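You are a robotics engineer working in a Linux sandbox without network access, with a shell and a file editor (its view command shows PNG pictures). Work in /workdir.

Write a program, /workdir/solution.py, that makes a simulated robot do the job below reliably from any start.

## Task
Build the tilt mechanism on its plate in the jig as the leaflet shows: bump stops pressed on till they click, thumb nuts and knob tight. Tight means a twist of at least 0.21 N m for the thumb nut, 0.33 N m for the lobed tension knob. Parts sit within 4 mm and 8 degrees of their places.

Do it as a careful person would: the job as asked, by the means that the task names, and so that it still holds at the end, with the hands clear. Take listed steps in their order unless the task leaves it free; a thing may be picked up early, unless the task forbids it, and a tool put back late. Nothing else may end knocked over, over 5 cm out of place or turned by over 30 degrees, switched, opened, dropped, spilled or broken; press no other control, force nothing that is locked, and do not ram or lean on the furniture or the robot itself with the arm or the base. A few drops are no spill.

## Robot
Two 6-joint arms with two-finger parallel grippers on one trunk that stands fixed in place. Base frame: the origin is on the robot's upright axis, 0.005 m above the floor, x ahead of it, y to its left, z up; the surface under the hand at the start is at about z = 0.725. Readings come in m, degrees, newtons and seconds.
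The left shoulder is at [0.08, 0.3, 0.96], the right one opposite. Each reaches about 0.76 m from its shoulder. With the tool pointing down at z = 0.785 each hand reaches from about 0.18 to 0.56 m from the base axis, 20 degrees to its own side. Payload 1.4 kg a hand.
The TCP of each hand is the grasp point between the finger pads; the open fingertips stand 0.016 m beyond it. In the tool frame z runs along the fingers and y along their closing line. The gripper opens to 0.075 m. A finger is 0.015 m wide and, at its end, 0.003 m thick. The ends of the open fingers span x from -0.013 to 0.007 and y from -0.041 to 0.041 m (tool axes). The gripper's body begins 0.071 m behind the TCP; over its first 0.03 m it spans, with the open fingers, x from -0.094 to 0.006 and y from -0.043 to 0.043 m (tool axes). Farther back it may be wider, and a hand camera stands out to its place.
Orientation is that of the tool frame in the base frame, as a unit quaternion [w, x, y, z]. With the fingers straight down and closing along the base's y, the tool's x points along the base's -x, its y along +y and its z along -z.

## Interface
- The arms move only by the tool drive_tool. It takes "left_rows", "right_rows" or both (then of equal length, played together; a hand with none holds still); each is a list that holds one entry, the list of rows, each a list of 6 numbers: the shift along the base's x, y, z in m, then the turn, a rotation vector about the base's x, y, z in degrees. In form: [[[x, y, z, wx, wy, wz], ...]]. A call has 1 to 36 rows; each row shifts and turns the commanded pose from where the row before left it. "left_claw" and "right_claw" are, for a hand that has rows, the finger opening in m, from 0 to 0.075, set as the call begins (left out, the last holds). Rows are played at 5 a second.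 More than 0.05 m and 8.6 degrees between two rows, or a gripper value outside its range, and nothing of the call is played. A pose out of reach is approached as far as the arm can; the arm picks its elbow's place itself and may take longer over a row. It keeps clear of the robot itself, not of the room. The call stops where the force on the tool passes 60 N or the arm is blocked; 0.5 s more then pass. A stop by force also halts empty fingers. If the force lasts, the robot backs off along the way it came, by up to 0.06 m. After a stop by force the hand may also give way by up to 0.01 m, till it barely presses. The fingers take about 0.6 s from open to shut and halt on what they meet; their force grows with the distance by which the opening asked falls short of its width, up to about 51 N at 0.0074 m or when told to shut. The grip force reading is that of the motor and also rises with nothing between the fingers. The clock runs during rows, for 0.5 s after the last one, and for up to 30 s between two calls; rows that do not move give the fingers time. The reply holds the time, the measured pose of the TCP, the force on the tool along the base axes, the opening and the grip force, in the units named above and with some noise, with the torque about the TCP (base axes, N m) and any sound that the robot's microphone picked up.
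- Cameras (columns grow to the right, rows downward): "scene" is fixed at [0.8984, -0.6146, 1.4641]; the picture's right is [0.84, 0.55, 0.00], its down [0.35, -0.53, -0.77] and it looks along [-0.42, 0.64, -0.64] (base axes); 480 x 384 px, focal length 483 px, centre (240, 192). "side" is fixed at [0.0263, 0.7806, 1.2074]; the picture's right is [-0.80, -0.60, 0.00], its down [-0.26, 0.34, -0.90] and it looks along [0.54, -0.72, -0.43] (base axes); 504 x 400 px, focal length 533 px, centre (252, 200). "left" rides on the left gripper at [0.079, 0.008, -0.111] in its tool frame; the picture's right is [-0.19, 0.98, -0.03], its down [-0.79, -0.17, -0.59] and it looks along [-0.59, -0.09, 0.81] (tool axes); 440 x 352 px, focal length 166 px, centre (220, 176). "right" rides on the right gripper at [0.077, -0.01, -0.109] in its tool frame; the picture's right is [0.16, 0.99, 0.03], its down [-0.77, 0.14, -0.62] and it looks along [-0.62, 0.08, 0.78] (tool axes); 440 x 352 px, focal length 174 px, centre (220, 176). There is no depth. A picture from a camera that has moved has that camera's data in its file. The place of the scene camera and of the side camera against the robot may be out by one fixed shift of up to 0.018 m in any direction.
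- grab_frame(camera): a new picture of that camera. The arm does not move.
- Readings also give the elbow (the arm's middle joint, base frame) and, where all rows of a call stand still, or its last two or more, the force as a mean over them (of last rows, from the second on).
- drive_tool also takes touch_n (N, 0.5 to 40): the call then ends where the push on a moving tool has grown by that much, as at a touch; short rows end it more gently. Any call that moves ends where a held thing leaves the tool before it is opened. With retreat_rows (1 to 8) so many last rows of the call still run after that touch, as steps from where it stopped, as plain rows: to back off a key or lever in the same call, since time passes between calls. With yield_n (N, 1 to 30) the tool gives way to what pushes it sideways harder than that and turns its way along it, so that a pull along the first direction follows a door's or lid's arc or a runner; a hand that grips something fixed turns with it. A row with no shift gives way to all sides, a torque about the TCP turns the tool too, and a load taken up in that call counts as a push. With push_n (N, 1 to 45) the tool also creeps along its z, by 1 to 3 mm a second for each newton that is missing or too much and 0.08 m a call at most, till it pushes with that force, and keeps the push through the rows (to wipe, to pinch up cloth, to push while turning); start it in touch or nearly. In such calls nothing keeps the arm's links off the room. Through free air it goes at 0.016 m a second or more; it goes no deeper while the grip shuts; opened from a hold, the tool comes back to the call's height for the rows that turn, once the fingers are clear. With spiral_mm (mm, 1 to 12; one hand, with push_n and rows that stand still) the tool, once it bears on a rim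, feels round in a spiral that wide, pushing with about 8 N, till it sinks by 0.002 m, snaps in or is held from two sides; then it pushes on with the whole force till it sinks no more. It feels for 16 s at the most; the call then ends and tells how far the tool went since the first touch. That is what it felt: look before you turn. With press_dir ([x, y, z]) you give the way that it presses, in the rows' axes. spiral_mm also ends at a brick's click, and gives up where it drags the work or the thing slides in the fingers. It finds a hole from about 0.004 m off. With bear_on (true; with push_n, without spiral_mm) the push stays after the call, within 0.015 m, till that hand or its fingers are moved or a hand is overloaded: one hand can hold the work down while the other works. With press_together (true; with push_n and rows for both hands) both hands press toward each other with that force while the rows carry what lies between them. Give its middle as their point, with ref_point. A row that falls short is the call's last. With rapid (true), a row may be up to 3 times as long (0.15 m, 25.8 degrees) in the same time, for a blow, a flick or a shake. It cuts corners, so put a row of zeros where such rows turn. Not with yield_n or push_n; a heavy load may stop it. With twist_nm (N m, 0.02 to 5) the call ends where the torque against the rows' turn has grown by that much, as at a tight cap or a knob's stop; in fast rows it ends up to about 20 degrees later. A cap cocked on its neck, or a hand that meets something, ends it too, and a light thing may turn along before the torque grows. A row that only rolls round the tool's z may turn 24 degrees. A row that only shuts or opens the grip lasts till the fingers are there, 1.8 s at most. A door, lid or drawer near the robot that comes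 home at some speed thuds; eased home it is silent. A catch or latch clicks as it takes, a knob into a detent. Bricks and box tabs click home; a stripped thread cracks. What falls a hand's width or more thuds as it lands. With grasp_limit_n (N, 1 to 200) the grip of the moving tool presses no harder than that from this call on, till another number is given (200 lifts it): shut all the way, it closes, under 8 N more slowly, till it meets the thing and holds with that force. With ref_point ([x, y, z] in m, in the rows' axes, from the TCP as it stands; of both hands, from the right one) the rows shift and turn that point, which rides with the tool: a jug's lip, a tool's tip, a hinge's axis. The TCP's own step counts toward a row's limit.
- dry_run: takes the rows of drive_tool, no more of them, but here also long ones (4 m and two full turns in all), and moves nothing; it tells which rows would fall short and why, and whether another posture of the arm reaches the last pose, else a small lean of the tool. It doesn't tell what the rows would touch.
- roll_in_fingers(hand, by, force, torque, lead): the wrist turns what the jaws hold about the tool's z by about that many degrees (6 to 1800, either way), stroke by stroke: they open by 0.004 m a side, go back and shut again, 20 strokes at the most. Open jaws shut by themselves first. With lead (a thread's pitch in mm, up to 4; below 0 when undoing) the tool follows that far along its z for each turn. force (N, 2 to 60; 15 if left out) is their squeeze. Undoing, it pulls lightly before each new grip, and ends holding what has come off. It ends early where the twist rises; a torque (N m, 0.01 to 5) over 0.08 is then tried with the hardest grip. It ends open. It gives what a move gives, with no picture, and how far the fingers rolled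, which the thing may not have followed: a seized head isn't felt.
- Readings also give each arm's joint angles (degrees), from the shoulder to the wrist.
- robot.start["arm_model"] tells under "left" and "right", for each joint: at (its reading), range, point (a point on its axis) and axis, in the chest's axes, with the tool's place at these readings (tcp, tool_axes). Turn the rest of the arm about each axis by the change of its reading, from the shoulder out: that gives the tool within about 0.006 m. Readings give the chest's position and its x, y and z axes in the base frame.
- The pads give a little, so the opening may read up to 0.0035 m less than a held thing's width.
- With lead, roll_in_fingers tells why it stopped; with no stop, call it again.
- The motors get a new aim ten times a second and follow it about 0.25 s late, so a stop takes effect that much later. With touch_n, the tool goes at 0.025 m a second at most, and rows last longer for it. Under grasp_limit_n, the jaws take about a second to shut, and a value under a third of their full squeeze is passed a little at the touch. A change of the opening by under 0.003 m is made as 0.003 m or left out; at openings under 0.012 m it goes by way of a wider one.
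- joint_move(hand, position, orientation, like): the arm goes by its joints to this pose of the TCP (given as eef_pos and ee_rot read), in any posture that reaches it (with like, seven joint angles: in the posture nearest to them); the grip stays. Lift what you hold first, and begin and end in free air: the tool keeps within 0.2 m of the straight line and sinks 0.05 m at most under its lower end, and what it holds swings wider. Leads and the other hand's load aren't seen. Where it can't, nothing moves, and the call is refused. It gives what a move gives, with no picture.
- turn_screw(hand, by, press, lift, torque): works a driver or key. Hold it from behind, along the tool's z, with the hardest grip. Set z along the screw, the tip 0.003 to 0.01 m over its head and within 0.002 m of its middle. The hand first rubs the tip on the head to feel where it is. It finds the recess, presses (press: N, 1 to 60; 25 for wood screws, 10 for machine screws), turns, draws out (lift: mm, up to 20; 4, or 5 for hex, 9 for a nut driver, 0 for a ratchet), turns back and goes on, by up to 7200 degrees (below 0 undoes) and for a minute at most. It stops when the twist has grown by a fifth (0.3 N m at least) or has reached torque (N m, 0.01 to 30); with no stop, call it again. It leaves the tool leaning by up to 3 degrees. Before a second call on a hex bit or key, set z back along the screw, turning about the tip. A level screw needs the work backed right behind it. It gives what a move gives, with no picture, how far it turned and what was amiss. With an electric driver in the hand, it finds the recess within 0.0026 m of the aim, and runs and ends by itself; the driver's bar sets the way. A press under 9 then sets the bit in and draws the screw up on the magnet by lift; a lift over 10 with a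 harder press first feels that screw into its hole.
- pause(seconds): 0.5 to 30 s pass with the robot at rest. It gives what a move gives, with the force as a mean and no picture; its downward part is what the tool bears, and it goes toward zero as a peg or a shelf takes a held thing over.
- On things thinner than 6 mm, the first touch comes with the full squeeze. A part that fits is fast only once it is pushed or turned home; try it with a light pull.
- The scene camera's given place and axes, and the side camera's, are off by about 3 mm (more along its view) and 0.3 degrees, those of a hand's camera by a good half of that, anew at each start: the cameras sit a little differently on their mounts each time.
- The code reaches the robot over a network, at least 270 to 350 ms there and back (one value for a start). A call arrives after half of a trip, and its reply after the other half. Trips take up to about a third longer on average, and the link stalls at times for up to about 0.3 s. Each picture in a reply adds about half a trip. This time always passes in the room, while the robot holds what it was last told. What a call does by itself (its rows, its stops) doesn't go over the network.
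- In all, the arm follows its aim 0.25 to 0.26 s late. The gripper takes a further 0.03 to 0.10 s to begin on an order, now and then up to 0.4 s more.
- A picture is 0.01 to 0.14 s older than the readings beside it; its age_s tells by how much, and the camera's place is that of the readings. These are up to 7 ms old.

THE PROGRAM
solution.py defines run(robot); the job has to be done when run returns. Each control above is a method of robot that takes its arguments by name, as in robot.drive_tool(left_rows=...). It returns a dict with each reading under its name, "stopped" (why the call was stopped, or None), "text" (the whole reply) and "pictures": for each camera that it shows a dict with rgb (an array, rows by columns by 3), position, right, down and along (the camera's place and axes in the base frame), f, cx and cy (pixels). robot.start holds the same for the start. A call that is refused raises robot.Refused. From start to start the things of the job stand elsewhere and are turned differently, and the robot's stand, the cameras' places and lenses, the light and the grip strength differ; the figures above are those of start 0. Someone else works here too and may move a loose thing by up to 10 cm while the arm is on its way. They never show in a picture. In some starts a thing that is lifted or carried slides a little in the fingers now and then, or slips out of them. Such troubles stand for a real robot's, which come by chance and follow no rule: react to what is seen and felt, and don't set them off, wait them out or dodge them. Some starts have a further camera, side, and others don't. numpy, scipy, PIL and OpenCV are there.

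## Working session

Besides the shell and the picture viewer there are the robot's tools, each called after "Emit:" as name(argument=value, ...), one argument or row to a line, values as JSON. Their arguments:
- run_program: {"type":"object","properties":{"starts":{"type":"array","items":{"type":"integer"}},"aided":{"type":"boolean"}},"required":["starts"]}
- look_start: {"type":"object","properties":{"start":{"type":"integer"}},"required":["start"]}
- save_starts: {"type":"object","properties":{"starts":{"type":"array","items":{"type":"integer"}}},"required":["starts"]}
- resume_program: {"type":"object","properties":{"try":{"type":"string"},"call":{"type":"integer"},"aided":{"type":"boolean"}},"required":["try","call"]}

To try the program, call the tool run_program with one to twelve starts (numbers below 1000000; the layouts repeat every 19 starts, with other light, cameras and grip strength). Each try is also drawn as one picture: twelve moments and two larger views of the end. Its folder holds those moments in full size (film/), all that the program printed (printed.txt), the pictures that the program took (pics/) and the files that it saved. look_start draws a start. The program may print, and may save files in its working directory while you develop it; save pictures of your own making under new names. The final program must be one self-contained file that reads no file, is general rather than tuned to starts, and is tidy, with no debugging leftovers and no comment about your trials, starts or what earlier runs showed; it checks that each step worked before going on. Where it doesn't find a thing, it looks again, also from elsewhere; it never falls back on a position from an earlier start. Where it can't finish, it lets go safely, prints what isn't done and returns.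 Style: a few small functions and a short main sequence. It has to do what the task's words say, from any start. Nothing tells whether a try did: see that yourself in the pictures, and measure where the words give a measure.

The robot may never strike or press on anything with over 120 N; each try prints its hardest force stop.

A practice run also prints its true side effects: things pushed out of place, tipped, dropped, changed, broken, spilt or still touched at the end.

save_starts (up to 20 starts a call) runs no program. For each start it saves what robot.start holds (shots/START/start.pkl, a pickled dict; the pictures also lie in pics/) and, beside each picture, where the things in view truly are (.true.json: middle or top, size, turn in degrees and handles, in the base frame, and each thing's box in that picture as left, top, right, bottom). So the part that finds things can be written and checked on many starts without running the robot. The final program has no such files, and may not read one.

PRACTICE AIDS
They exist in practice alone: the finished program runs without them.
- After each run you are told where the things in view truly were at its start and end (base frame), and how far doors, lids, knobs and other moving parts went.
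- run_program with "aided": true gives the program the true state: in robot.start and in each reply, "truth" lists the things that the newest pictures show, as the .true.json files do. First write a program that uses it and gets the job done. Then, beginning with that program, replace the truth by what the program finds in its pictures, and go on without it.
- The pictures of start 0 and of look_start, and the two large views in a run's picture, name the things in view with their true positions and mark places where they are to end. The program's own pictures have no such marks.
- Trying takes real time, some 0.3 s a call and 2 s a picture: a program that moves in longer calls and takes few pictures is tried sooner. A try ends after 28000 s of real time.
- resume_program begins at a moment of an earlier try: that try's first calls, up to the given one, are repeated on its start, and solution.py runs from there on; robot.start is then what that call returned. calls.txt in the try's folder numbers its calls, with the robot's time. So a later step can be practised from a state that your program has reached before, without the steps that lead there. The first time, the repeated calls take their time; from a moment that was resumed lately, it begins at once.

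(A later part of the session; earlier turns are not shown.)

```bash
cd /workdir && cat src/d_shape.py src/e_parts.py
```

```text
from c_view import *
# ---------------------------------------------------------------- shapes, and fitting them to pictures

def circle(count=24):
    return carry(turn(Z, np.arange(count) * 360 / count), [X / 2])[:, 0, :2]


def loft(outline, *levels):
    """A solid as a stack of counter-clockwise rings: the outline at each scale and height."""
    return np.array([np.c_[scale * np.array(outline), np.full(len(outline), z)] for scale, z in levels])


def drum(diameter, low, high, x=0, y=0):
    return loft(circle(12 if diameter < 10 else 24), (diameter, low), (diameter, high)) + [x, y, 0]


def block(xs, ys, zs):
    return loft([(xs[0], ys[0]), (xs[1], ys[0]), (xs[1], ys[1]), (xs[0], ys[1])], (1, zs[0]), (1, zs[1]))


def rod(*levels):
    return carry(turn(Y, 90), loft(circle(), *levels))


def edges_of(solid, hole):
    """Rows of a point on an edge, its direction, the normals of its two faces, its length and whether it is sharp."""
    runs = np.roll(solid, -1, 1) - solid
    up = unit(np.cross(solid[0], runs[0]).sum(0)) + 0 * solid[:1]
    sides = unit(np.cross(runs[:-1], np.diff(solid, axis=0)))
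    faces = np.r_[-up, up][:len(solid)] if hole else np.r_[-up, sides, up]
    edges = [(solid, runs, faces, faces)] if hole else [
        (solid, runs, faces[1:], faces[:-1]), (solid[:-1], np.diff(solid, axis=0), np.roll(sides, 1, 1), sides)]
    rows = []
    for start, run, first, second in np.concatenate([np.stack(edge, -2).reshape(-1, 4, 3) for edge in edges]):
        count = int(norm(run) / min(3.5 + norm(run) / 25, 10)) + 1
        if hole or np.cross(first, second) @ run > 1e-6:
            rows += [np.r_[start + (k + 0.5) / count * run, unit(run), first, second, norm(run) / count,
                           hole or first @ second < 0.6] for k in range(count)]
    return rows


class Shape:
    """Solids, the holes through them, and solids that are mostly out of sight."""

    def __init__(self, solids, holes=(), hidden=()):
        self.solids = [*solids, *hidden]
        self.corners = np.concatenate([solid.reshape(-1, 3) for solid in self.solids])
        rows = np.array(sum([edges_of(s, False) for s in solids] + [edges_of(h, True) for h in holes], []))
        self.points, self.along, self.first, self.second = np.split(rows[:, :12], 4, axis=1)
        self.length, self.sharp = rows[:, 12], rows[:, 13] > 0

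    def edges(self, poses, view):
        """The edge points that face a view: whose pose they are, their places, normals in the picture, lengths in pixels."""
        sight = carry(inv(poses), [place_of(view.pose)]) - self.points
        first, second = np.sum(sight * self.first, -1) > 0, np.sum(sight * self.second, -1) > 0
        owner, index = np.nonzero((first != second) | (first & self.sharp))
        points, along = (np.einsum("nij,nj->ni", poses[owner, :3, :3], local[index]) for local in (self.points, self.along))
        points += place_of(poses)[owner]
        run = view.project(points + along) - view.project(points)
        return owner, points, unit(run)[:, ::-1] * [1, -1], norm(run, axis=1) * self.length[index]


def find_edges(shape, pose, view, reach):
    """The shape's edge points with the pixels found for them, their normals and weights."""
    _, points, normals, length = shape.edges(pose[None], view)
    pixels = view.project(points)
    keep = view.shows(pixels) & (view.depth(points) > 30)
    points, normals, pixels, weights = points[keep], normals[keep], pixels[keep], (np.minimum(length, 3) / 3)[keep]
    if not keep.any():
        return points, pixels, normals, weights, weights
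    offsets, steps = edge_profiles(view.rgb, pixels, normals, reach)
    offsets, heights = strongest(offsets, norm(steps, axis=-1), reach)
    return points, pixels + normals * offsets[:, None], normals, weights, heights ** 2 / (heights ** 2 + 25 ** 2)


def fit_shape(shape, pose, views, cover, reaches=(3, 2, 1.5, 1.5), expected=None):
    """Move a shape onto its edges in the views; cover tells how far it may be from where it is expected.

    Returns the pose, the pictures' information on it and the share of edges that were found.
    """
    expected = pose if expected is None else expected
    for reach in reaches:
        found = [(view, *find_edges(shape, pose, view, reach)) for view in views]
        start, spread = pose, max(reach / 4, 0.4)
        for _ in range(3):
            weight, pull, agree, total = np.zeros((6, 6)), inv(cover) @ step_between(expected, pose), 0, 1e-9
            for view, points, pixels, normals, share, clear in found:
                points = carry(pose @ inv(start), points)
                miss = np.sum((view.project(points) - pixels) * normals, 1)
                slopes = view.slopes(points, normals)
                slopes = np.c_[slopes, np.radians(np.cross(points - place_of(pose), slopes))]
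                trust = share * clear / (spread ** 2 + miss ** 2)
                weight += slopes.T @ (slopes * trust[:, None])
                pull += slopes.T @ (trust * miss)
                agree, total = agree + np.sum(share * clear * (np.abs(miss) < 0.8)), total + share.sum()
            pose = stepped(pose, -np.linalg.solve(weight + inv(cover), pull))
    return pose, weight, agree / total
from d_shape import *
# ---------------------------------------------------------------- the jig and the parts

STUDS = [(28, 88), (-28, 88), (28, -80), (-28, -80)]
LONG_STUD = (0, -32)
FIXTURES = [
    loft(BOARD, (1, TABLE), (1, 0)), loft(PLATE, (1, 0), (1, PLATE_TOP)), drum(8, 0, 99, *LONG_STUD), drum(6, 0, 15, 0, 32),
    *[drum(6, 0, 47, *stud) for stud in STUDS],
    *[drum(6, 0, 14, x, -32) for x in (-30, 30)],
    *[block((x - 10, x + 10), (-12, 20), (0, 10)) for x in (-30, 30)],
    *[block((x - 2, x + 2), (46, 66), (0, 28)) for x in (-30, 70)],
    *[block((-49, 49), (y - 7, y + 7), (0, 7)) for y in (-128, 128)],
    *[block((x - 7, x + 7), (y - 12, y + 12), (0, 7)) for x in (-92, 92) for y in (-104, 90)],
    *[drum(6, 0, 12, 74, y) for y in (172, 218, 264, 310)],
    *[drum(12, 0, 15, x, y) for x, y in ((20, 215), (90, -170), (91, -235), (95, -310))],
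    *[block((x - 4, x + 4), (y - 12, y + 12), (0, 22)) for x, y in ((-68, 296), (-11, 296), (-50, 365), (60, 365))],
    *[block((-36, 36), (y - 4, y + 4), (0, 12)) for y in (-216, -316)], block((-24, -16), (334, 342), (0, 18))]


def spins(count, span=360):
    return turn(Z, np.arange(count) * span / count)


SPINS, HALF_TURNS, ON_SIDE, ON_HEAD = spins(24), spins(2), turn(Y, 90), turn(Y, 180)
# Colours against the table's: the least and most of ln(red / green), ln(green / blue) and ln(brightness).
RED = [(0.5, 0.1, -1.5), (1.5, 3, 0.3)]
BRASS = [(0.1, 0.45, -2), (0.55, 3, 0.6)]
BLUE = [(-1.5, -1, -1.8), (0.05, -0.15, 0)]
WHITE = [(-0.05, -0.07, -0.55), (0.11, 0.15, 0.7)]
BLACK = [(-0.15, -0.15, -2.5), (0.2, 0.25, -0.75)]
SLATE = [(-0.12, -0.16, -1.2), (0.04, 0.02, -0.2)]
MIRROR = [(-0.06, -0.08, -1.2), (0.28, 0.45, 0.15)]


class Kind:
    """A kind of part, standing upright on its origin.

    Each grip is a closing line (None: any line across z), the point for the pads' middle and the width there.
    Its twins are the poses in which it works the same, its rests those in which it can lie on level ground.
    """

    def __init__(self, name, colour, least_score, shape, grips, twins, rests):
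        self.name, self.colour, self.least_score, self.shape, self.grips = name, np.array(colour), least_score, shape, grips
        self.twins, self.round, self.reversible = twins, len(twins) >= len(SPINS), len(twins) > len(SPINS)
        self.size = np.ptp(shape.corners, axis=0)
        self.sway = min(0.55 * np.degrees(np.arctan2(self.size[:2].min(), self.size[2])), 17)
        self.middle = (shape.corners.min(0) + shape.corners.max(0)) / 2
        self.rests = self.set_down(np.concatenate(rests))

    def set_down(self, poses):
        """These poses, shifted so that the part's middle is over the origin and its lowest point at zero height."""
        poses = shift(-carry(poses, [self.middle])[:, 0]) @ poses
        return shift(-carry(poses, self.shape.corners)[..., 2].min(1)[:, None] * Z) @ poses


def tube(name, colour, least_score, width, height, bore, grip_height):
    """A round part that works either way up."""
    return Kind(name, colour, least_score, Shape([drum(width, 0, height)], [drum(bore, 0, height)]),
                [(None, grip_height * Z, width), (None, (height - grip_height) * Z, width), (Z, height / 2 * Z, height)],
                np.r_[SPINS, SPINS @ shift(height * Z) @ ON_HEAD], [SPINS[:1], spins(12, 180) @ ON_SIDE])


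SADDLE = [(-12, 0), (12, 0), (12, 22), (7.2, 22), (5.4, 18.3), (5.4, 10), (-5.4, 10), (-5.4, 18.3), (-7.2, 22), (-12, 22)]
LOBES = circle(36) * (44.6 + 3.1 * np.cos(np.arange(36) * np.pi / 3))[:, None]

STOP = Kind("bump stop", RED, 0.42, Shape([loft(circle(), (16, 0), (16, 17), (10, 21))], [drum(6.6, 0, 21)[:1]]),
            [(None, 11 * Z, 16), (Z, 10.5 * Z, 21)], SPINS, [[np.eye(4), ON_HEAD], SPINS @ ON_SIDE])
BUSH = Kind("saddle bush", WHITE, 0.36, Shape([carry(turn(Z, 90) @ turn(X, 90), loft(SADDLE, (1, -6), (1, 6)))]),
            [(Y, 16 * Z, 24), (X, 16 * Z, 12), (Z, 11 * Z, 22)], HALF_TURNS,
            [spins(12, 180), spins(12, 180) @ ON_HEAD, SPINS @ ON_SIDE, SPINS @ turn(X, 90)])
PIN = Kind("pivot pin", MIRROR, 0.3, Shape([rod((14, -42), (14, -38), (10, -38), (10, 38), (14, 38), (14, 42))]),
           [(Y, np.array([x, 0, 1.]), 10) for x in (-5, 5)], (HALF_TURNS[:, None] @ turn(X, np.arange(-18, 19, 9))).reshape(-1, 4, 4),
           [spins(36, 180)])
SMALL_SPRING = tube("small spring", BRASS, 0.28, 12.2, 14.6, 8.5, 10)
LEVER = Kind("height lever rod", MIRROR, 0.36,
             Shape([rod((8, -45), (8, -39), (14, -39), (14, -35), (8, -35), (8, -25), (14, -25), (14, -21), (8, -21), (8, 105)),
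                    block((-7, 7), (-34, -4), (-1.5, 1.5)), block((105, 139), (-10.5, 10.5), (-3, 3))]),
             [(Y, np.array([35, 0, 1.]), 8)], SPINS[:1], [spins(96)])
SLEEVE = tube("spacer sleeve", MIRROR, 0.38, 14, 30, 6.5, 21)
COVER = Kind("mechanism cover", SLATE, 0.45,
             Shape([block((-42, 42), (-99, 99), (0, 4)), drum(38, 4, 30, 0, 28)],
                   [drum(7.5, 0, 4, x, y - 4) for x, y in STUDS] + [drum(9.3, 0, 4, 0, -36), drum(28.5, 4, 30, 0, 28)[1:]]),
             [(None, np.array([0, 28, 17.]), 38)], SPINS[:1], [spins(96)])
NUT = Kind("thumb nut", BRASS, 0.48, Shape([drum(21.6, 4, 13)], [drum(6, 0, 13), drum(13, 0, 4)[:1]], [drum(13, 0, 4)]),
           [(None, 11 * Z, 22), (None, 7 * Z, 22), (Z, 6.5 * Z, 13)], SPINS, [[np.eye(4), ON_HEAD], SPINS @ ON_SIDE])
TENSION_SPRING = tube("tension spring", BLUE, 0.3, 21.6, 39.5, 14.5, 28)
DISC = tube("thrust disc", WHITE, 0.6, 32, 8, 9.2, 7)
KNOB = Kind("tension knob", BLACK, 0.55, Shape([loft(LOBES, (1, 9), (1, 28), (0.82, 32))], [], [drum(25, 0, 9)]),
            [(turn(Z, angle)[:3, 0], 20 * Z, 43 if angle % 60 else 47.7) for angle in range(0, 180, 30)], spins(6),
            [spins(5, 60), spins(5, 60) @ ON_HEAD, SPINS @ ON_SIDE @ turn(Z, 30)])
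COVER.rests = shift(12 * Z) @ COVER.rests

# Where the parts go, in the leaflet's order, from how far above that they first meet their seat, and the push to get them in.
Seat = namedtuple("Seat", "kind pose rim force")
SEATS = [
    *[Seat(STOP, shift([x, -32, 4]), 10, 10) for x in (30, -30)],
    *[Seat(BUSH, shift([x, 4, 4]), 6, 14) for x in (30, -30)],
    Seat(PIN, shift([0, 4, 19.5]), 11, 5),
    Seat(SMALL_SPRING, shift([0, 32, 4]), 11, 3),
    Seat(LEVER, shift([0, 56, 20.5]), 11, 4),
    *[Seat(SLEEVE, shift([*stud, 4]), 43, 5) for stud in STUDS[::-1]],
    Seat(COVER, shift([0, 4, 34]), 65, 6),
    *[Seat(NUT, shift([*stud, 38]), 9, 5) for stud in STUDS],
    Seat(TENSION_SPRING, shift([*LONG_STUD, 38]), 61, 3),
    Seat(DISC, shift([*LONG_STUD, 78]), 21, 3),
    Seat(KNOB, shift([*LONG_STUD, 86]), 13, 5)]
TORQUES = {NUT: 0.21, KNOB: 0.33}
HOMES = {PIN: shift([-40, 296, 19.5]), LEVER: shift([-20, 365, 19.5]), DISC: shift([90, -235, 6])}


class Part:
    def __init__(self, kind, pose, score=1):
        self.kind, self.pose, self.score, self.fitted, self.failures = kind, pose, score, False, []

    def overlaps(self, other):
        """Whether either part's middle lies in or close to the other's box."""
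        return any(np.all(np.abs(carry(inv(a.pose), b.middle) - a.kind.middle) < a.kind.size / 2 + 4)
                   for a, b in ((self, other), (other, self)))

    @property
    def middle(self):
        return carry(self.pose, self.kind.middle)

    @property
    def solids(self):
        return [carry(self.pose, solid) for solid in self.kind.shape.solids]


def solids_of(parts):
    return [solid for part in parts for solid in part.solids]


class Ground:
    """A map of the heights of the table, the jig and these solids: half mm over the table for each square mm."""
    CORNER, SIZE = np.array([-450, -700]), (950, 1400)

    def __init__(self, solids=()):
        self.maps = {0: np.zeros(self.SIZE, np.uint16)}
        for solid in sorted([*FIXTURES, *solids], key=lambda s: s[..., 2].max()):
            rings = (solid[..., :2] - self.CORNER)[..., ::-1].round().astype(np.int32)
            outline = rings[0] if np.ptp(rings, axis=0).max() < 1 else cv2.convexHull(rings.reshape(-1, 2))
            cv2.fillPoly(self.maps[0], [outline], 2 * float(solid[..., 2].max() - TABLE))

    def height(self, points, margin=0):
        """The greatest height within the margin round each point, or the least for a margin below zero."""
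        if margin not in self.maps:
            disc = cv2.getStructuringElement(cv2.MORPH_ELLIPSE, (2 * abs(margin) + 1,) * 2)
            self.maps[margin] = (cv2.dilate if margin > 0 else cv2.erode)(self.maps[0], disc)
        rows, columns = ((points[..., k] + (0.5 - self.CORNER[k])).astype(int).clip(0, self.SIZE[k] - 1) for k in (0, 1))
        return self.maps[margin][rows, columns] / 2 + TABLE

    def floor(self, points):
        """The height without what is too narrow to stand on."""
        if "floor" not in self.maps:
            self.maps["floor"] = cv2.morphologyEx(self.maps[0], cv2.MORPH_OPEN, np.ones((25, 25)))
        return self.height(points, "floor")

    def headroom(self, poses, points, margin):
        """How far each pose could sink before one of its points comes down on something."""
        points = carry(poses, points)
        return (points[..., 2] - self.height(points, margin)).min(-1)


BARE = Ground()
```

```bash
cd /workdir && cat src/f_hand.py src/g_plan.py
```

```text
from e_parts import *
# ---------------------------------------------------------------- the hands

FADING = list(np.linspace(1, 0, 7))
MOST_DROOP = np.array([0.5, 3, 2.5, 3, 2.5, 1])


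def finger_solids(outline, gap):
    """A piece of both fingers, from its corners' x and z in the tool's frame and the thickness there."""
    x, z, thickness = np.array(outline, float).T
    finger = np.array([np.c_[x, 0 * x + gap / 2, z], np.c_[x, thickness + gap / 2, z]])
    return [finger, (finger * [1, -1, 1])[::-1]]


def fingers_shown(gap):
    """The fingers' ends as the hand's camera sees them, then their roots."""
    return (finger_solids([(6, -25, 10.3), (-35.6, -25, 10.3), (-6.7, 15, 2.4), (6, 15, 2.4)], gap + 0.7)
            + finger_solids([(6, -70, 32), (-100, -70, 26), (-100, -52, 26), (-40, -22, 10), (6, -22, 10)], gap))


def skin(solid, pitch):
    """Points all over a solid with four corners to a ring."""
    counts = [int(norm(np.diff(solid.reshape(2, 4, 3)[:, [0, 1, 3, 2]].reshape(2, 2, 2, 3), axis=k), axis=-1).max() / pitch) + 2
              for k in range(3)]
    shares = np.stack(np.meshgrid(*[np.linspace(0, 1, count) for count in counts]), -1).reshape(-1, 3)
    a, b, c = shares[((shares == 0) | (shares == 1)).any(1)].T
    return np.einsum("in,jn,ijk->nk", [1 - a, a], [(1 - b) * (1 - c), (1 - b) * c, b * c, b * (1 - c)], solid)


def hand_points(gap, mount):
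    """Points on the fingertips, and on the rest of the gripper and its camera, in the tool's frame."""
    tips = finger_solids([(6, -8, 7.5), (-29, -8, 7.5), (-6.5, 16, 3), (6, 16, 3)], gap)
    rest = (finger_solids([(6, -25, 11), (-45, -25, 11), (-29, -8, 7.5), (6, -8, 7.5)], gap)
            + finger_solids([(6, -62, 24), (-70, -44, 16), (-45, -25, 11), (6, -25, 11)], gap)
            + finger_solids([(-60, -66, 16), (-97, -66, 16), (-97, -54, 16), (-70, -44, 16)], gap)
            + [block((-94, 6), (-44, 44), (-76, -70)), block((0, 75), (-9, 9), (-113, -106)), block((-76, -12), (-32, 32), (-200, -76)),
               carry(mount, block((-12, 12), (-12, 12), (-12, 12)))])
    return np.concatenate([skin(s, 4) for s in tips]), np.concatenate([skin(s, 8 if s[..., 2].min() > -150 else 25) for s in rest])


def tremble(levels):
    """Leads for the joints that swing to and fro from row to row."""
    return np.outer(np.multiply(levels, (-1.0) ** np.arange(len(levels))), STICTION)


class Hand:
    """One arm with its gripper and camera; it takes and gives poses in the jig's frame.

    The aim is the reading that is wanted, the order what the motors are told so that the soft joints get there.
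    """

    def __init__(self, robot, belief, side):
        self.robot, self.belief, self.side = robot, belief, side
        self.reading = None
        self.take(robot.start)
        self.aim = self.order = self.reading
        self.droop, self.droop_doubt, self.heard = np.zeros(6), 1, ""
        self.mount = inv(self.reading) @ camera_pose(robot.start["pictures"][side])
        self.part, self.hold, self.white, self.parked, self.outlines = None, None, None, False, {}

    def take(self, reply):
        before, self.reply = self.reading, reply
        w, x, y, z = self.read("ee_rot")
        self.reading = shift(1000 * self.read("eef_pos"))
        self.reading[:3, :3] = Rotation.from_quat([x, y, z, w]).as_matrix()
        if before is not None:
            self.belief.moved(self.side, joint_angles(self.side, self.reading) - joint_angles(self.side, before))

    def read(self, name):
        return np.array(self.reply[f"{self.side}_{name}"])

    @property
    def pose(self):
        return self.belief.tool(self.side, self.reading)

    @property
    def shoulder(self):
        return place_of(self.belief.to_jig(shift(SHOULDER[self.side])))

    @property
    def gap(self):
        return 1000 * self.read("gripper_width") / self.belief.size

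    def angles(self, poses):
        """The joint angles that reach these poses, near enough for planning."""
        return joint_angles(self.side, self.belief.to_base(poses)) - self.belief.errors(self.side)[1]

    def slack(self, poses):
        """How many degrees the joint that is nearest its limit has left."""
        angles = self.angles(poses)
        return np.minimum(angles - JOINT_LOW, JOINT_HIGH - angles).min(-1)

    def points(self, gap):
        gap = round(gap * self.belief.size)
        if gap not in self.outlines:
            self.outlines[gap] = hand_points(gap, self.mount)
        return [points / self.belief.size for points in self.outlines[gap]]

    def path(self, poses, speed):
        """The aims, row by row, that lead to these poses one after the other."""
        path = [self.aim]
        for pose in poses:
            path += paced(line(self.side, path[-1], self.belief.reading(self.side, pose)), speed)
        return path[1:] or path

    def follow(self, path, lead=0, gap=None):
        """Play a path of aims, with the joints led on by so much more; tells whether it got through."""
        options = {} if gap is None else {f"{self.side}_claw": float(np.clip(gap * self.belief.size / 1000, 0, 0.075))}
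        angles = joint_angles(self.side, np.array(path))
        self.droop_doubt = min(self.droop_doubt + 0.03 + np.ptp(angles, axis=0).max() / 60, 2)
        angles = np.clip(angles + self.droop + lead, JOINT_LOW, JOINT_HIGH)
        orders = np.array([self.order] + [link_poses(self.side, row)[-1] for row in angles])
        rows = step_between(orders[:-1], orders[1:]) * [1e-3, 1e-3, 1e-3, 1, 1, 1]
        pieces = np.maximum(norm(rows[:, :3], axis=1) / 0.049, norm(rows[:, 3:], axis=1) / 8.5).astype(int) + 1
        rows = np.repeat(rows / pieces[:, None], pieces, axis=0)
        self.aim, self.order = path[-1], orders[-1]
        for first in range(0, len(rows), 36):
            options[f"{self.side}_rows"] = [rows[first:first + 36].tolist()]
            self.take(self.robot.drive_tool(**options))
            self.heard += str(self.reply.get("heard") or "")
            if self.reply["stopped"] or "out of reach" in self.reply["text"]:
                self.aim = self.order = self.reading
                return False
        return True

    def go(self, *poses, speed=200, rest=0, gap=None):
        """Aim at these poses one after the other; the soft arm presses lightly on what holds it back."""
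        path = self.path(poses, speed)
        return self.follow(path + path[-1:] * rest, gap=gap)

    def glide(self, path, gap=None):
        """Follow a path through free air, shake the joints loose at its end, and learn how far they droop."""
        through = self.follow(path + path[-1:] * 6, tremble([0] * (len(path) - 1) + FADING), gap)
        gain = self.droop_doubt = self.droop_doubt / (1 + self.droop_doubt)
        miss = joint_angles(self.side, self.aim) - joint_angles(self.side, self.reading)
        self.droop = np.clip(self.droop + gain * miss, -MOST_DROOP, MOST_DROOP)
        return through

    def move(self, *poses, speed=80, gap=None):
        return self.glide(self.path(poses, speed), gap)

    def home_in(self, goal, within=1.0, tries=3):
        """Move to a pose again and again till the arm comes to rest close to it."""
        for _ in range(tries):
            self.move(goal)
            miss = norm(step_between(self.pose, goal) * [1, 1, 0.6, 0.4, 0.4, 0.4])
            if miss < within:
                break
            self.droop_doubt += miss > 2.5

    def land(self, pose, speed=12):
        """Go slowly toward a pose, trembling so that no joint sticks."""
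        path = self.path([pose], speed)
        return self.follow(path + path[-1:] * 3, tremble([0.8] * len(path) + FADING[2::2]))

    def press(self, force, hold=5):
        """Press straight down on what the tool bears on, trembling, and ease off again."""
        ramp = list(np.linspace(0, force, int(force / 4) + 2))
        forces = ramp + [force] * hold + ramp[::-1]
        lead = np.outer(forces, pressing(self.side, joint_angles(self.side, self.aim)))
        return self.follow([self.aim] * len(forces), lead + tremble(np.minimum(forces, 1.3)))

    def find_fingers(self, picture, mount):
        shape = Shape(fingers_shown(self.gap * self.belief.size)[:2])
        shape.sharp[:], shape.length[shape.points[:, 2] < -20] = False, 0
        view = View(picture, scaled(self.belief.seat(self.side, mount), self.belief.size))
        pose, weight, agree = fit_shape(shape, np.eye(4), [view], np.diag([3, 3, 3, .01, .01, .01]) ** 2, (6, 4, 3, 2, 1.5))
        if agree > 0.6:
            self.belief.learn_seat(self.side, mount, place_of(pose), weight[:3, :3] / 4)

    def look(self, clutter):
        """Take a picture and learn from the open fingers in it, and from the jig where the clutter leaves it free."""
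        picture = self.robot.grab_frame(camera=self.side)["pictures"][self.side]
        belief, mount = self.belief, inv(self.reading) @ camera_pose(picture)
        if self.gap > 65:
            self.find_fingers(picture, mount)
        pose, slope = belief.expect(self.side, self.reading, mount)
        fingers = [carry(self.pose, solid / belief.size) for solid in fingers_shown(self.gap * belief.size)]
        view = View(picture, pose).without(fingers)
        seen, cover = view.without(clutter), slope @ belief.cover @ slope.T
        weight, view.agree = track_jig(seen, cover + slope[:, :4] @ np.diag([4, 4, 0, 0.3]) @ slope[:, :4].T)
        miss = view.miss = step_between(pose, seen.pose)
        if view.agree >= 25:
            if miss @ inv(np.eye(6) + weight @ cover) @ weight @ miss > 40:
                belief.doubt_jig(norm(miss[:2]))
            belief.learn(self.side, self.reading, mount, seen.pose, weight)
        view.hand, view.pose = self, self.pose @ belief.seat(self.side, mount)
        return view
from f_hand import *
# ---------------------------------------------------------------- choosing how to move a part

PAD = 8 * Z
LEANS, HEADINGS = np.arange(-40, 69, 4.), np.arange(-180, 180, 12.)
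ATTITUDES = tool_pose(0 * Z, *np.meshgrid(HEADINGS, LEANS)).reshape(-1, 4, 4)
Way = namedtuple("Way", "cost hand grasp width goal", defaults=[np.inf, None, None, 0, None])


def lean_of(tool):
    return 180 - tilt_of(tool)


def grasps(kind, pose):
    """For each grip the tool poses round a part, and the width that they meet."""
    for line, point, width in kind.grips:
        axis, headings, slant = pose[:3, :3] @ (Z if line is None else line), HEADINGS, np.eye(4)
        if line is None and abs(axis[2]) < 0.99:
            headings = heading_of(axis) + np.array([0, 180])
        elif line is not None:
            headings, slant = heading_of(axis) + np.array([90, -90]), turn(unit(np.cross(axis, Z)), np.degrees(np.arcsin(axis[2].clip(-1, 1))))
        if tilt_of(slant) < 40:
            tools = tool_pose(0 * Z, *np.meshgrid(headings, LEANS)).reshape(-1, 4, 4)
            yield shift(carry(pose, point)) @ slant @ tools @ shift(-PAD), width


def strain(hand, tools):
    """What speaks against these tool poses for the arm; infinite where they or the room above them are out of reach."""
    slack, elbow = np.minimum(hand.slack(tools), hand.slack(raised(tools, 40)) + 2), hand.angles(tools)[..., 2]
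    return np.where(slack < 4, np.inf, np.maximum(25 - slack, 0) ** 2 / 200 + np.maximum(65 - elbow, 0) ** 2 / 700)


def clearance(hand, ground, tools, gap):
    """How far the hand could sink from these poses, and a cost for things that stand close by."""
    tips, rest = hand.points(gap)
    room = np.minimum(ground.headroom(tools, tips, 1) - 1.5, ground.headroom(tools, rest, 3) - 2)
    near = [ground.headroom(tools, points, margin) - np.minimum(room, 0) for points, margin in ((tips, 4), (rest, 9))]
    return room, np.clip(-near[0] / 3, 0, 1.5) + np.clip(-near[1] / 5, 0, 1.5)


def opening(hand, ground, tool, width):
    """The widest useful opening of the fingers for which there is room at this pose."""
    gaps = width + np.array([24, 18, 12, 8])
    rooms, crowds = np.array([clearance(hand, ground, tool, gap) for gap in gaps]).T
    return gaps[np.argmin(crowds + np.maximum(-rooms, 0) + np.arange(4) / 4)]


def picks(hand, ground, kind, pose, care=1, offset=0):
    """The ways in which a hand can take a part, the best first; the pads sit off the middle by the offset."""
    ways = []
    for tools, width in grasps(kind, pose):
        tools = shift(offset * np.cross(tools[:, :3, 1], Z)) @ tools
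        costs = strain(hand, tools) + (care * lean_of(tools) / 40) ** 2
        tools, costs = tools[costs < np.inf], costs[costs < np.inf]
        room, crowd = clearance(hand, ground, tools, width + 10)
        lifts = np.maximum(-room, 0)
        bites = np.abs(tools[:, 2, :3]) @ [6, 0, 8] - lifts
        ways += [Way(cost + lift / 5, hand, raised(tool, lift), width)
                 for cost, tool, lift, bite in zip(costs + crowd, tools, lifts, bites) if bite > 3]
    return sorted(ways, key=lambda way: way.cost)


def placing(way, ground, hold, goals, costs, bound=np.inf):
    """The way with the best of these goals for a part that sits in the hand as hold tells; none if it costs over the bound."""
    tools, best = goals @ inv(hold), Way(bound)
    costs = way.cost + costs + strain(way.hand, tools) + (lean_of(tools) / 40) ** 2 + np.where(lean_of(tools) > 72, np.inf, 0)
    for some in np.array_split(np.argsort(costs), len(costs) // 60 + 1)[:12]:
        if costs[some[0]] < best.cost:
            rooms, crowds = np.array([clearance(way.hand, ground, tools[some], way.width + more) for more in (0, 8)]).swapaxes(0, 1)
            totals = np.where(rooms.min(0) < -1, np.inf, costs[some] + crowds.mean(0))
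            if totals.min() < best.cost:
                best = way._replace(cost=totals.min(), goal=goals[some[totals.argmin()]])
    return best


def best_way(ways, ground, part, goals_for):
    """The cheapest of these picks together with a placing; goals_for gives the goals and their costs for a hand and hold."""
    best, tried = Way(), set()
    for way in ways:
        hold = inv(way.grasp) @ part.pose
        likeness = way.hand, way.width, *(hold[:3, 2:] if part.kind.round else hold).round(1).ravel()
        if way.cost < best.cost and likeness not in tried:
            tried.add(likeness)
            goals, costs = goals_for(way.hand, hold)
            if len(goals):
                best = min(best, placing(way, ground, hold, goals, costs, best.cost), key=lambda way: way.cost)
    return best


def stroke(hand, ground, seat):
    """The longest run of poses through which the upright tool can turn a threaded part clockwise on its seat."""
    _, point, width = seat.kind.grips[0]
    place = carry(seat.pose, point + PAD)
    tools = tool_pose(place, heading_of(place - hand.shoulder) + np.arange(120, -121, -6), np.zeros(41))
    free = (hand.slack(tools) > 5) & (clearance(hand, ground, tools, width + 12)[1] < 1)
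    runs = [run[free[run]] for run in np.split(np.arange(41), np.flatnonzero(~free))]
    return tools[max(runs, key=len)]


def onto(seat, ground):
    """Goals on a seat; the tool needs to stand upright and a long stroke to turn a thread, and had better stand so elsewhere."""
    goals, strokes = seat.pose @ seat.kind.twins, {}

    def goals_for(hand, hold):
        leans = lean_of(goals @ inv(hold))
        if seat.kind not in TORQUES:
            return goals, (leans / 16) ** 2
        if hand not in strokes:
            strokes[hand] = len(stroke(hand, ground, seat))
        return goals, (leans / 3) ** 2 + (18 / (strokes[hand] + 0.1)) ** 4
    return goals_for


def free_spots(hands, ground, kind):
    """Level places with room for a part, and a cost for the things round them."""
    spots = plan_points(np.arange(-320, 200, 15.), np.arange(-440, 440, 15.), 0).reshape(-1, 3)
    spots[:, 2] = ground.height(spots)
    radius = int(kind.size[:2].max() / 2)
    free = (ground.height(spots, radius + 14) == ground.height(spots, -radius - 8)) & np.isin(spots[:, 2], (0, TABLE))
    ahead = place_of(hands[0].belief.to_base(shift(spots)))[:, 0]
    by_lever = (np.abs(spots[:, 0] - 110) < 55 + radius) & (np.abs(spots[:, 1] - 56) < 35 + radius)
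    spots = spots[free & ~by_lever & (ahead > 250) & (ahead < 560)]
    crowd = sum(np.clip(ground.height(spots, radius + more) - spots[:, 2], 0, 30) / 50 for more in (25, 45))
    return spots, crowd + 3 * (spots[:, 2] < 0)


def ease(hand, ground, places, lean):
    """What speaks against reaching out to these places with the tool at this lean."""
    tools = tool_pose(places + 20 * Z, heading_of(places - hand.shoulder), lean + 0 * places[:, 0])
    return strain(hand, tools) + np.clip(-clearance(hand, ground, tools, 30)[0], 0, 2 + lean / 10)


def choice(spots, costs):
    """Many of the cheapest spots and a few of the others, with their costs."""
    chosen = np.argsort(costs)[np.unique((np.linspace(0, 0.99, 80) ** 2 * len(costs)).astype(int))]
    return spots[chosen], costs[chosen]


def aside(kind, spots, spot_costs, lying):
    """Goals on free spots: standing, or else lying with the top toward the arm, to be stood up from there."""
    def goals_for(hand, hold):
        poses = ATTITUDES @ hold
        tilts = tilt_of(poses)
        off = np.abs(tilts - 90) if lying else np.minimum(tilts, 180 - tilts if kind.reversible else 180)
        poses, off = kind.set_down(poses[off < kind.sway]), off[off < kind.sway]
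        lowest = carry(poses @ inv(hold), np.concatenate(hand.points(20))[::3])[..., 2].min(1)
        poses, off = poses[lowest > 1], off[lowest > 1]
        costs = spot_costs[:, None] + 3 * (off / kind.sway) ** 2
        if lying:
            outward = unit(spots - hand.shoulder * [1, 1, 0])
            facing = outward @ poses[:, :3, 2].T
            costs = costs + 8 * (1 - np.abs(facing) if kind.reversible else 1 + facing)
        return (shift(spots)[:, None] @ poses).reshape(-1, 4, 4), costs.ravel()
    return goals_for


def all_picks(hands, ground, part):
    """The picks of both hands, the best first; those like one that has failed on this part cost more."""
    ways = [way for hand in hands for way in picks(hand, ground, part.kind, part.pose)]
    if not ways:
        ways = [way for hand in hands for offset in (-4, 4) for way in picks(hand, ground, part.kind, part.pose, 1, offset)]
    for failure in part.failures:
        ways = [way._replace(cost=way.cost + 2.5 * np.exp(-np.sum((way.grasp - failure)[:3, :3] ** 2))) for way in ways]
    return sorted(ways, key=lambda way: way.cost)


def plan(hands, rest, part, seat=None):
    """The next move of a part toward its seat: there, or else to where it stands better, or else to where it lies better.

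    Returns the way and whether it ends on the seat. With no seat, the part is only to be stood up somewhere.
    """
    ways = all_picks(hands, rest, part)
    direct = best_way(ways, rest, part, onto(seat, rest)) if seat else Way()
    if direct.cost < 6 or part.kind in (COVER, LEVER, PIN):
        return direct, True
    spots, costs = free_spots(hands, rest, part.kind)
    at_seat = [(picks(hand, rest, part.kind, seat.pose, 3) + [Way()])[0].cost if seat else 0 for hand in hands]
    onward = np.min([ease(hand, rest, spots, 0) + cost for hand, cost in zip(hands, at_seat)], 0) - min(*at_seat, 99)
    standing = best_way(ways, rest, part, aside(part.kind, *choice(spots, costs + onward.clip(0, 12)), False))
    if direct.cost < standing.cost + 4:
        return direct, True
    if standing.hand:
        return standing, False
    onward = np.min([ease(hand, rest, spots, 48) for hand in hands], 0)
    return best_way(ways, rest, part, aside(part.kind, *choice(spots, costs + 2 * onward), True)), False
```

```bash
cd /workdir && cat src/h_find.py src/i_bench.py src/j_work.py
```

```text
from g_plan import *
# ---------------------------------------------------------------- finding parts in the pictures

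CELL, TILE = 3, 24
PALE = (BUSH, SLEEVE, DISC, PIN, LEVER)
EASIEST_FIRST = [LEVER, PIN, COVER, KNOB, DISC, TENSION_SPRING, STOP, NUT, SMALL_SPRING, BUSH, SLEEVE]
RESTING, LEANING = np.diag([3, 3, 0.7, 2, 2, 10]) ** 2, np.diag([3, 3, 3, 10, 10, 10]) ** 2


def grain(view):
    """For each pixel the direction of the edge there as a doubled angle, faint ones fading out, and whether it is free."""
    if not hasattr(view, "grain"):
        smooth = cv2.GaussianBlur(view.rgb, (0, 0), 0.7)
        slope = (cv2.Sobel(smooth, -1, 1, 0) + 1j * cv2.Sobel(smooth, -1, 0, 1)) / 8
        energy = np.sum(np.abs(slope) ** 2, -1)
        doubled = np.sum(slope ** 2, -1) / (energy + 12 + 4 * np.median(energy)) * view.free
        view.grain = np.dstack([127 * doubled.real, 127 * doubled.imag, view.free]).astype(np.int8)
    return view.grain


def edge_scores(shape, poses, shifts, views):
    """How well a shape's edges run along the pictures' edges, from -1 to 1, for each pose with each shift."""
    total, weight = np.zeros((2, len(poses), len(shifts)))
    for view in views:
        owner, points, normals, length = shape.edges(poses, view)
        local = np.float32((points - place_of(view.pose)) @ view.pose[:3, :3]).T[:, :, None] + np.float32(shifts @ view.pose[:3, :3]).T[:, None]
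        pixels = np.float32(view.focal) * local[:2] / np.maximum(local[2], 1) + np.float32(view.centre + 0.5)[:, None, None]
        image = grain(view)
        found = image[pixels[1].clip(0, len(image) - 1).astype(int), pixels[0].clip(0, image.shape[1] - 1).astype(int)]
        doubled = np.complex64((normals @ [1, 1j]) ** 2 / 127)[:, None]
        shares = np.float32((owner == np.arange(len(poses))[:, None]) * np.minimum(length, 8))
        total += shares @ (found[..., 0] * doubled.real + found[..., 1] * doubled.imag)
        weight += shares @ found[..., 2]
    return total / (weight + 25)


def score_of(kind, pose, views):
    return edge_scores(kind.shape, pose[None], np.zeros((1, 3)), views)[0, 0]


def settle(kind, pose, views, doubt=RESTING):
    """A guess of a part's pose fitted to the views, with its score."""
    pose = fit_shape(kind.shape, pose, views, doubt, (4, 3, 2, 1.5))[0]
    return score_of(kind, pose, views), pose


def locate(part, views, reach=9):
    """A part's pose and score in new views, near where it was thought to be."""
    kind, poses = part.kind, part.pose[None]
    if kind not in (COVER, *HOMES):
        poses = np.r_[poses, shift([*part.middle[:2], BARE.floor(part.middle)]) @ kind.rests]
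    steps = np.linspace(-reach, reach, 2 * reach // 2 + 1)
    shifts = plan_points(steps, steps, 0).reshape(-1, 3)
    scores = edge_scores(kind.shape, poses, shifts, views)
    guesses = [part.pose] + [shift(shifts[scores[i].argmax()]) @ poses[i] for i in np.argsort(-scores.max(1))[:3]]
    found = [settle(kind, pose, views) for pose in guesses]
    return max(found, key=lambda guess: guess[0] + 0.12 * (abs(guess[1][2, 2] - part.pose[2, 2]) < 0.2) + upright_bonus(guess[1]))


def upright_bonus(pose):
    return 0.06 * (tilt_of(pose) < 10)


def best_views(views, point, ground, count=4):
    """The nearest views in which nothing that is known stands before this point."""
    good = []
    for view in views:
        sight = place_of(view.pose) - point
        ray = point + unit(sight) * np.arange(24, 140, 2.)[:, None]
        if view.depth(point) > 60 and view.shows(view.project(point)) and np.all(ray[:, 2] > ground.height(ray)):
            good.append((norm(sight), view))
    return [view for _, view in sorted(good, key=lambda pair: pair[0])[:count]]


class Search:
    """A search for parts among the cells of a level grid that are marked as open."""

    def __init__(self, views, cells, open_cells):
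        self.views, self.cells, self.open, self.seen = views, cells, open_cells, []
        self.cells[..., 2] = BARE.floor(cells)
        points = self.cells + 6 * Z
        for view in views:
            shown = np.nonzero(view.shows(view.project(points)) & (view.depth(points) > 40))
            pixels = view.project(points[shown])
            red, green, blue = np.log(sample(cv2.blur(view.rgb, (3, 3)), pixels).clip(3) / view.hand.white).T
            colours = np.c_[red - green, green - blue, np.log(np.exp([red, green, blue]).mean(0))]
            edges = grain(view)[..., :2] / np.float32(127)
            cornered = cv2.blur(norm(edges, axis=-1), (15, 15)) - norm(cv2.blur(edges, (15, 15)), axis=-1)
            weights = (200 / norm(points[shown] - place_of(view.pose), axis=-1)) ** 4
            self.seen.append((shown, np.float32(colours), sample(cornered, pixels), np.float32(weights)))

    def likely(self, kind):
        """How much of what the pictures show round each cell looks like this kind."""
        votes, total = np.zeros((2,) + self.cells.shape[:2])
        for shown, colours, cornered, weights in self.seen:
            fits = np.all((colours > kind.colour[0]) & (colours < kind.colour[1]), 1)
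            votes[shown] += weights * fits * (cornered > 0.12 if kind in PALE else 1)
            total[shown] += weights
        window = (int(kind.size.min() / CELL / 2) | 1,) * 2
        return cv2.blur(votes / (total + 0.1) * self.open, (31, 31) if kind is COVER else window) * self.open

    def guesses(self, kind, ground, rests):
        """For each patch of likely cells the best few ways to lie there, each with its score."""
        likely = self.likely(kind) * (ground.height(self.cells, 2) < self.cells[..., 2] + (16 if kind is COVER else 2))
        top = likely.max()
        while likely.max() > {COVER: 0.8 * top, SMALL_SPRING: 0.25}.get(kind, 0.5):
            peak = self.cells[np.unravel_index(likely.argmax(), likely.shape)]
            patch = norm((self.cells - peak)[..., :2], axis=-1) < TILE / 2 + 1
            shifts, likely[patch] = self.cells[patch & (likely > 0.2)] - peak, 0
            scores = edge_scores(kind.shape, shift(peak) @ rests, shifts, best_views(self.views, peak + 10 * Z, ground))
            yield [(scores[rest].max(), shift(peak + shifts[scores[rest].argmax()]) @ rests[rest])
                   for rest in np.argsort(-scores.max(1))[:3]]

    def find(self, kind, count, parts):
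        """Up to so many more parts of a kind, clear of those that are known."""
        ground, found = Ground(solids_of(parts)), []
        if kind in HOMES:
            found = [settle(kind, HOMES[kind], best_views(self.views, carry(HOMES[kind], kind.middle), ground))]
        for rests, doubt in ((kind.rests, RESTING),):
            if len(apart(kind, found, parts)) < count:
                for patch in sorted(self.guesses(kind, ground, rests), key=lambda patch: -patch[0][0])[:2 * count + 4]:
                    views = best_views(self.views, carry(patch[0][1], kind.middle), ground)
                    found += [settle(kind, pose, views, doubt) for _, pose in patch]
        return apart(kind, found, parts)[:count]


def apart(kind, found, parts):
    """The good ones of these scored poses as parts, the best first, without those that overlap another part."""
    kept = []
    for score, pose in sorted(found, key=lambda guess: -guess[0] - upright_bonus(guess[1])):
        part = Part(kind, pose, score)
        if score > kind.least_score and not any(part.overlaps(other) for other in parts + kept):
            kept.append(part)
    return kept
from h_find import *
# ---------------------------------------------------------------- moving about the bench

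# Tool poses for a look round: x and y in the base frame, heading, lean and roll, for the left hand.
STATIONS = [(320, 300, 0, -15, 0), (360, 460, 30, 15, 100), (560, 420, 15, 30, 100), (640, 420, 10, 40, 100),
            (520, 420, 15, 15, 100), (520, 300, 0, 0, 100), (520, 140, -20, 15, 70), (600, 260, -5, 30, 0),
            (600, 100, -20, 30, -100), (480, 100, -25, 0, -100), (280, 140, -35, -15, -70), (320, 180, -25, -15, -35),
            (360, 220, -15, -15, -35)]
PARKING = (270, 430, 30, 0, 0)
BEAM = block((0, 178), (-700, 700), (0, 865))
TABLE_EDGE, WIDE_OPEN, HOVER = 190, 99, 40


class Bench:
    """The hands, the parts as far as they are known, and the pictures that still hold."""

    def __init__(self, robot):
        self.belief, self.parts, self.ghosts, self.surveys = Belief(), [], [], 0
        self.hands = [Hand(robot, self.belief, side) for side in ("left", "right")]
        scene = robot.start["pictures"]["scene"]
        found = self.belief.to_base(search_jig(View(scene, self.belief.to_jig(camera_pose(scene))), 200))
        self.belief.mean[:4] = np.r_[place_of(found), turn_of(found)[2]]
        self.home = None

    def ground(self, *without):
        beam = carry(self.belief.to_jig(np.eye(4)), BEAM / self.belief.size)
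        return Ground([beam] + solids_of(part for part in self.parts if part not in without))

    def station(self, hand, x, y, heading, lean, roll, height=135):
        sign = 1 if hand.side == "left" else -1
        pose = tool_pose([x, sign * y, self.belief.mean[2] + height], sign * heading, lean) @ turn(Z, sign * roll)
        return self.belief.to_jig(pose)

    def park(self, hand):
        if not hand.parked:
            self.cross(hand, self.station(hand, *PARKING, height=190))
        hand.parked = True

    def travel(self, hand, goal, gap=None, exact=True):
        """Cross over to a goal, with the other hand out of the way."""
        self.park(self.hands[hand is self.hands[0]])
        hand.parked = False
        if not self.cross(hand, goal, gap, exact) and exact:
            raise Failed(f"the {hand.side} hand did not get through")

    def cross(self, hand, goal, gap=None, exact=False):
        """Go up as far as needed, across, and down to the goal; tells whether the hand got through."""
        points = np.concatenate(hand.points(min(max(hand.gap, gap or 0), 80)))[::2]
        if hand.part:
            points = np.r_[points, carry(hand.hold, hand.part.kind.shape.points)]
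        low = line(hand.side, hand.aim, self.belief.reading(hand.side, goal))
        lifts = 12 - self.ground(hand.part).headroom(np.array([self.belief.tool(hand.side, aim) for aim in low]), points, 14)
        steps_apart = np.abs(np.arange(len(low)) - np.arange(len(low))[:, None])
        high = raised(low, np.max(lifts - 5 * np.maximum(steps_apart - 2, 0), 1).clip(0))
        up, down = (paced(np.array(ends), 150) * int(norm(ends[0] - ends[1]) > 2) for ends in ((low[0], high[0]), (high[-1], low[-1])))
        if up and gap is not None and not hand.follow(up):
            return False
        path = up * (gap is None) + paced(high, 200) + down
        return hand.glide(path[:-1] + [low[-1]], gap) if exact else hand.follow(path, gap=gap)

    def look(self, hand):
        if hand.part:
            hand.part.pose = hand.pose @ hand.hold
        return hand.look(solids_of(part for part in self.parts if part.fitted or part is hand.part))

    def look_round(self, hand):
        """Pictures from all of a hand's stations, which lie a little differently each time."""
        views, change = [], np.array([-12, -10, 0, 0, 0, 8]) * (self.surveys // 2 % 3)
        for station in STATIONS:
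            self.travel(hand, self.station(hand, *(np.r_[station, 135] + change)), WIDE_OPEN, exact=False)
            views.append(self.look(hand))
        if hand.white is None:
            table = plan_points(np.arange(-230, -150, 10.), np.arange(-400, 400, 10.), TABLE).reshape(-1, 3)
            hand.white = np.median(np.concatenate([
                sample(view.rgb, view.project(table))[view.shows(view.project(table)) & (view.depth(table) > 30)] for view in views]), 0)
        return views

    def survey(self):
        """Look the whole bench over with both hands, and find the loose parts anew."""
        views = [view for hand in sorted(self.hands, key=lambda hand: hand.parked) for view in self.look_round(hand)]
        if self.home is None:
            self.home = self.belief.to_base(np.eye(4))
        self.parts = [part for part in self.parts if part.fitted]
        self.search(views)
        self.surveys += 1

    def search(self, views):
        """Find what is missing, in front of the leaflet and on the table."""
        cells = plan_points(np.arange(-380, 430, CELL), np.arange(-600, 600, CELL), 0)
        base = carry(self.belief.to_base(np.eye(4)), cells * self.belief.size)
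        x, y, _ = np.moveaxis(carry(inv(self.home), base) / self.belief.size, -1, 0)
        search = Search(views, cells, (base[..., 0] > TABLE_EDGE) & (x < np.where(np.abs(y) < 245, 220, 290)) & (np.abs(y) < 520))
        for kind in EASIEST_FIRST:
            missing = sum(seat.kind is kind for seat in SEATS) - sum(part.kind is kind for part in self.parts)
            if missing:
                self.parts += search.find(kind, missing, self.parts + [ghost for ghost in self.ghosts if ghost.kind is kind])
from i_bench import *
# ---------------------------------------------------------------- taking and putting down

def feel_hold(bench, hand, lifted=True):
    """Look how the part sits in the fingers; it can slide between the pads, once lifted most of all downward."""
    if hand.gap < 3:
        raise Failed(f"the {hand.part.kind.name} has slipped out")
    view, tool, kind = bench.look(hand), hand.pose, hand.part.kind
    start, down = tool @ hand.hold, np.r_[-tool[2, :3], 0, 0, 0]
    steps = np.r_[np.diag([0.4, 0.2, 0.3, 0.5, 1.5, 0.5]), [1.5 * down if lifted else np.r_[np.cross(down[:3], Y), 0, 0, 0]]]
    spread = step_between(start, np.array([tool @ shift(PAD) @ nudge(step) @ shift(-PAD) @ hand.hold for step in steps]))
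    pose, _, agree = fit_shape(kind.shape, start, [view], spread.T @ spread)
    hand.hold = inv(tool) @ pose
    return score_of(kind, pose, [view]), agree, step_between(inv(tool) @ start, hand.hold)


def find_under(bench, hand, part):
    """Look for a part under the hand, where it is thought to lie; returns the view."""
    kind, before, view = part.kind, copy(part), bench.look(hand)
    part.score, part.pose = locate(part, [view])
    if part.score < 0.6 * kind.least_score:
        bench.parts.remove(part)
        bench.ghosts.append(before)
        raise Failed(f"the {kind.name} is not where it was")
    axes = [2] if kind.round else [0, 1, 2]
    if norm(part.middle - before.middle) > 6 or np.abs(np.sum(part.pose[:3, axes] * before.pose[:3, axes], 0)).min() < 0.99:
        raise Failed(f"the {kind.name} lies otherwise than thought")
    return view


def take(bench, way, part):
    """Find a part under the hand, take it the planned way and lift it a little."""
    hand, kind, before = way.hand, part.kind, copy(part)
    gap = opening(hand, bench.ground(part), way.grasp, way.width)
    bench.travel(hand, raised(way.grasp, HOVER), gap)
    view = find_under(bench, hand, part)
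    grasp = shift((part.middle - before.middle) * [1, 1, 0]) @ way.grasp
    hand.move(raised(grasp, 25), raised(grasp, 6))
    part.score, part.pose = settle(kind, part.pose, [view, bench.look(hand)])
    hand.home_in(shift((part.middle - before.middle) * [1, 1, 0]) @ way.grasp, 1.2)
    hand.go(rest=4, gap=0)
    if not -5.5 < hand.gap - way.width < 2.5:
        hand.go(rest=2, gap=gap)
        part.failures.append(way.grasp)
        raise Failed(f"the {kind.name} is not between the fingers")
    hand.part, hand.hold = part, centred(inv(hand.pose) @ part.pose, inv(way.grasp) @ before.pose, kind)
    feel_hold(bench, hand, lifted=False)
    hand.droop_doubt = 2
    hand.move(raised(hand.pose, 25), speed=50)


def centred(hold, planned, kind):
    """The hold once the pads have drawn the part to their middle and squared it up."""
    pad = carry(inv(planned), PAD)
    line = hold[:3, :3] @ planned[1, :3]
    if kind.round and abs(planned[1, 2]) < 0.5:
        line = unit(Y - hold[1, 2] * hold[:3, 2])
    square = turn(np.degrees(np.cross(line * np.sign(line[1]), Y)))
    at = carry(hold, pad)
    return shift(at * [1, 0, 1]) @ square @ shift(-at) @ hold


def let_go(hand, width):
    """Ease off, open the fingers and rise from the part."""
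    if hand.part:
        hand.part.pose, hand.part = hand.pose @ hand.hold, None
    tool = hand.pose
    hand.go(raised(tool, -1), speed=40)
    hand.go(rest=2, gap=width + 8)
    hand.droop_doubt = 2
    hand.land(raised(tool, 25), speed=40)
    hand.go(raised(tool, HOVER), gap=width + 24)


def set_aside(bench, way):
    """Put the held part down on its spot."""
    hand, part = way.hand, way.hand.part
    bench.travel(hand, raised(way.goal @ inv(hand.hold), 15))
    feel_hold(bench, hand)
    tool = way.goal @ inv(hand.hold)
    hand.home_in(raised(tool, 4), 2)
    hand.go(raised(tool, -2.5), speed=15)
    let_go(hand, way.width)
    rests = shift([*part.middle[:2], BARE.floor(part.middle)]) @ part.kind.rests
    part.pose = rests[np.argmax(rests[:, :3, 2] @ part.pose[:3, 2] + 0.5 * rests[:, :3, 0] @ part.pose[:3, 0])]
    part.score, part.pose = locate(part, [bench.look(hand)])
    part.failures = []


def slide_jig(bench, handle, targets):
    """Take the jig by a handle and slide it over the table till its origin has been at each target in the base frame."""
    belief, ground = bench.belief, bench.ground()

    def way_to(target):
        return place_of(belief.to_jig(shift([*target, belief.mean[2]])))

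    way = min(all_picks(bench.hands, ground, handle),
              key=lambda way: way.cost + sum(strain(way.hand, shift(way_to(target)) @ way.grasp) for target in targets))
    hand = way.hand
    bench.travel(hand, raised(way.grasp, 50), way.width + 24)
    bench.look(hand)
    hand.home_in(way.grasp, 1.5)
    hand.go(rest=3, gap=0)
    for target in targets:
        for _ in range(7):
            step, before = way_to(target), belief.to_base(hand.pose)
            if norm(step) < 5:
                break
            hand.go(shift(step) @ belief.tool(hand.side, hand.aim), speed=30, rest=2)
            belief.mean[:2] += place_of(belief.to_base(hand.pose) - before)[:2]
            belief.doubt_jig(2 + norm(step) / 20)
            bench.look(hand)
        hand.go(hand.pose, speed=60)
    let_go(hand, way.width + 16)
    belief.doubt_jig(3)
    bench.look(hand)
```

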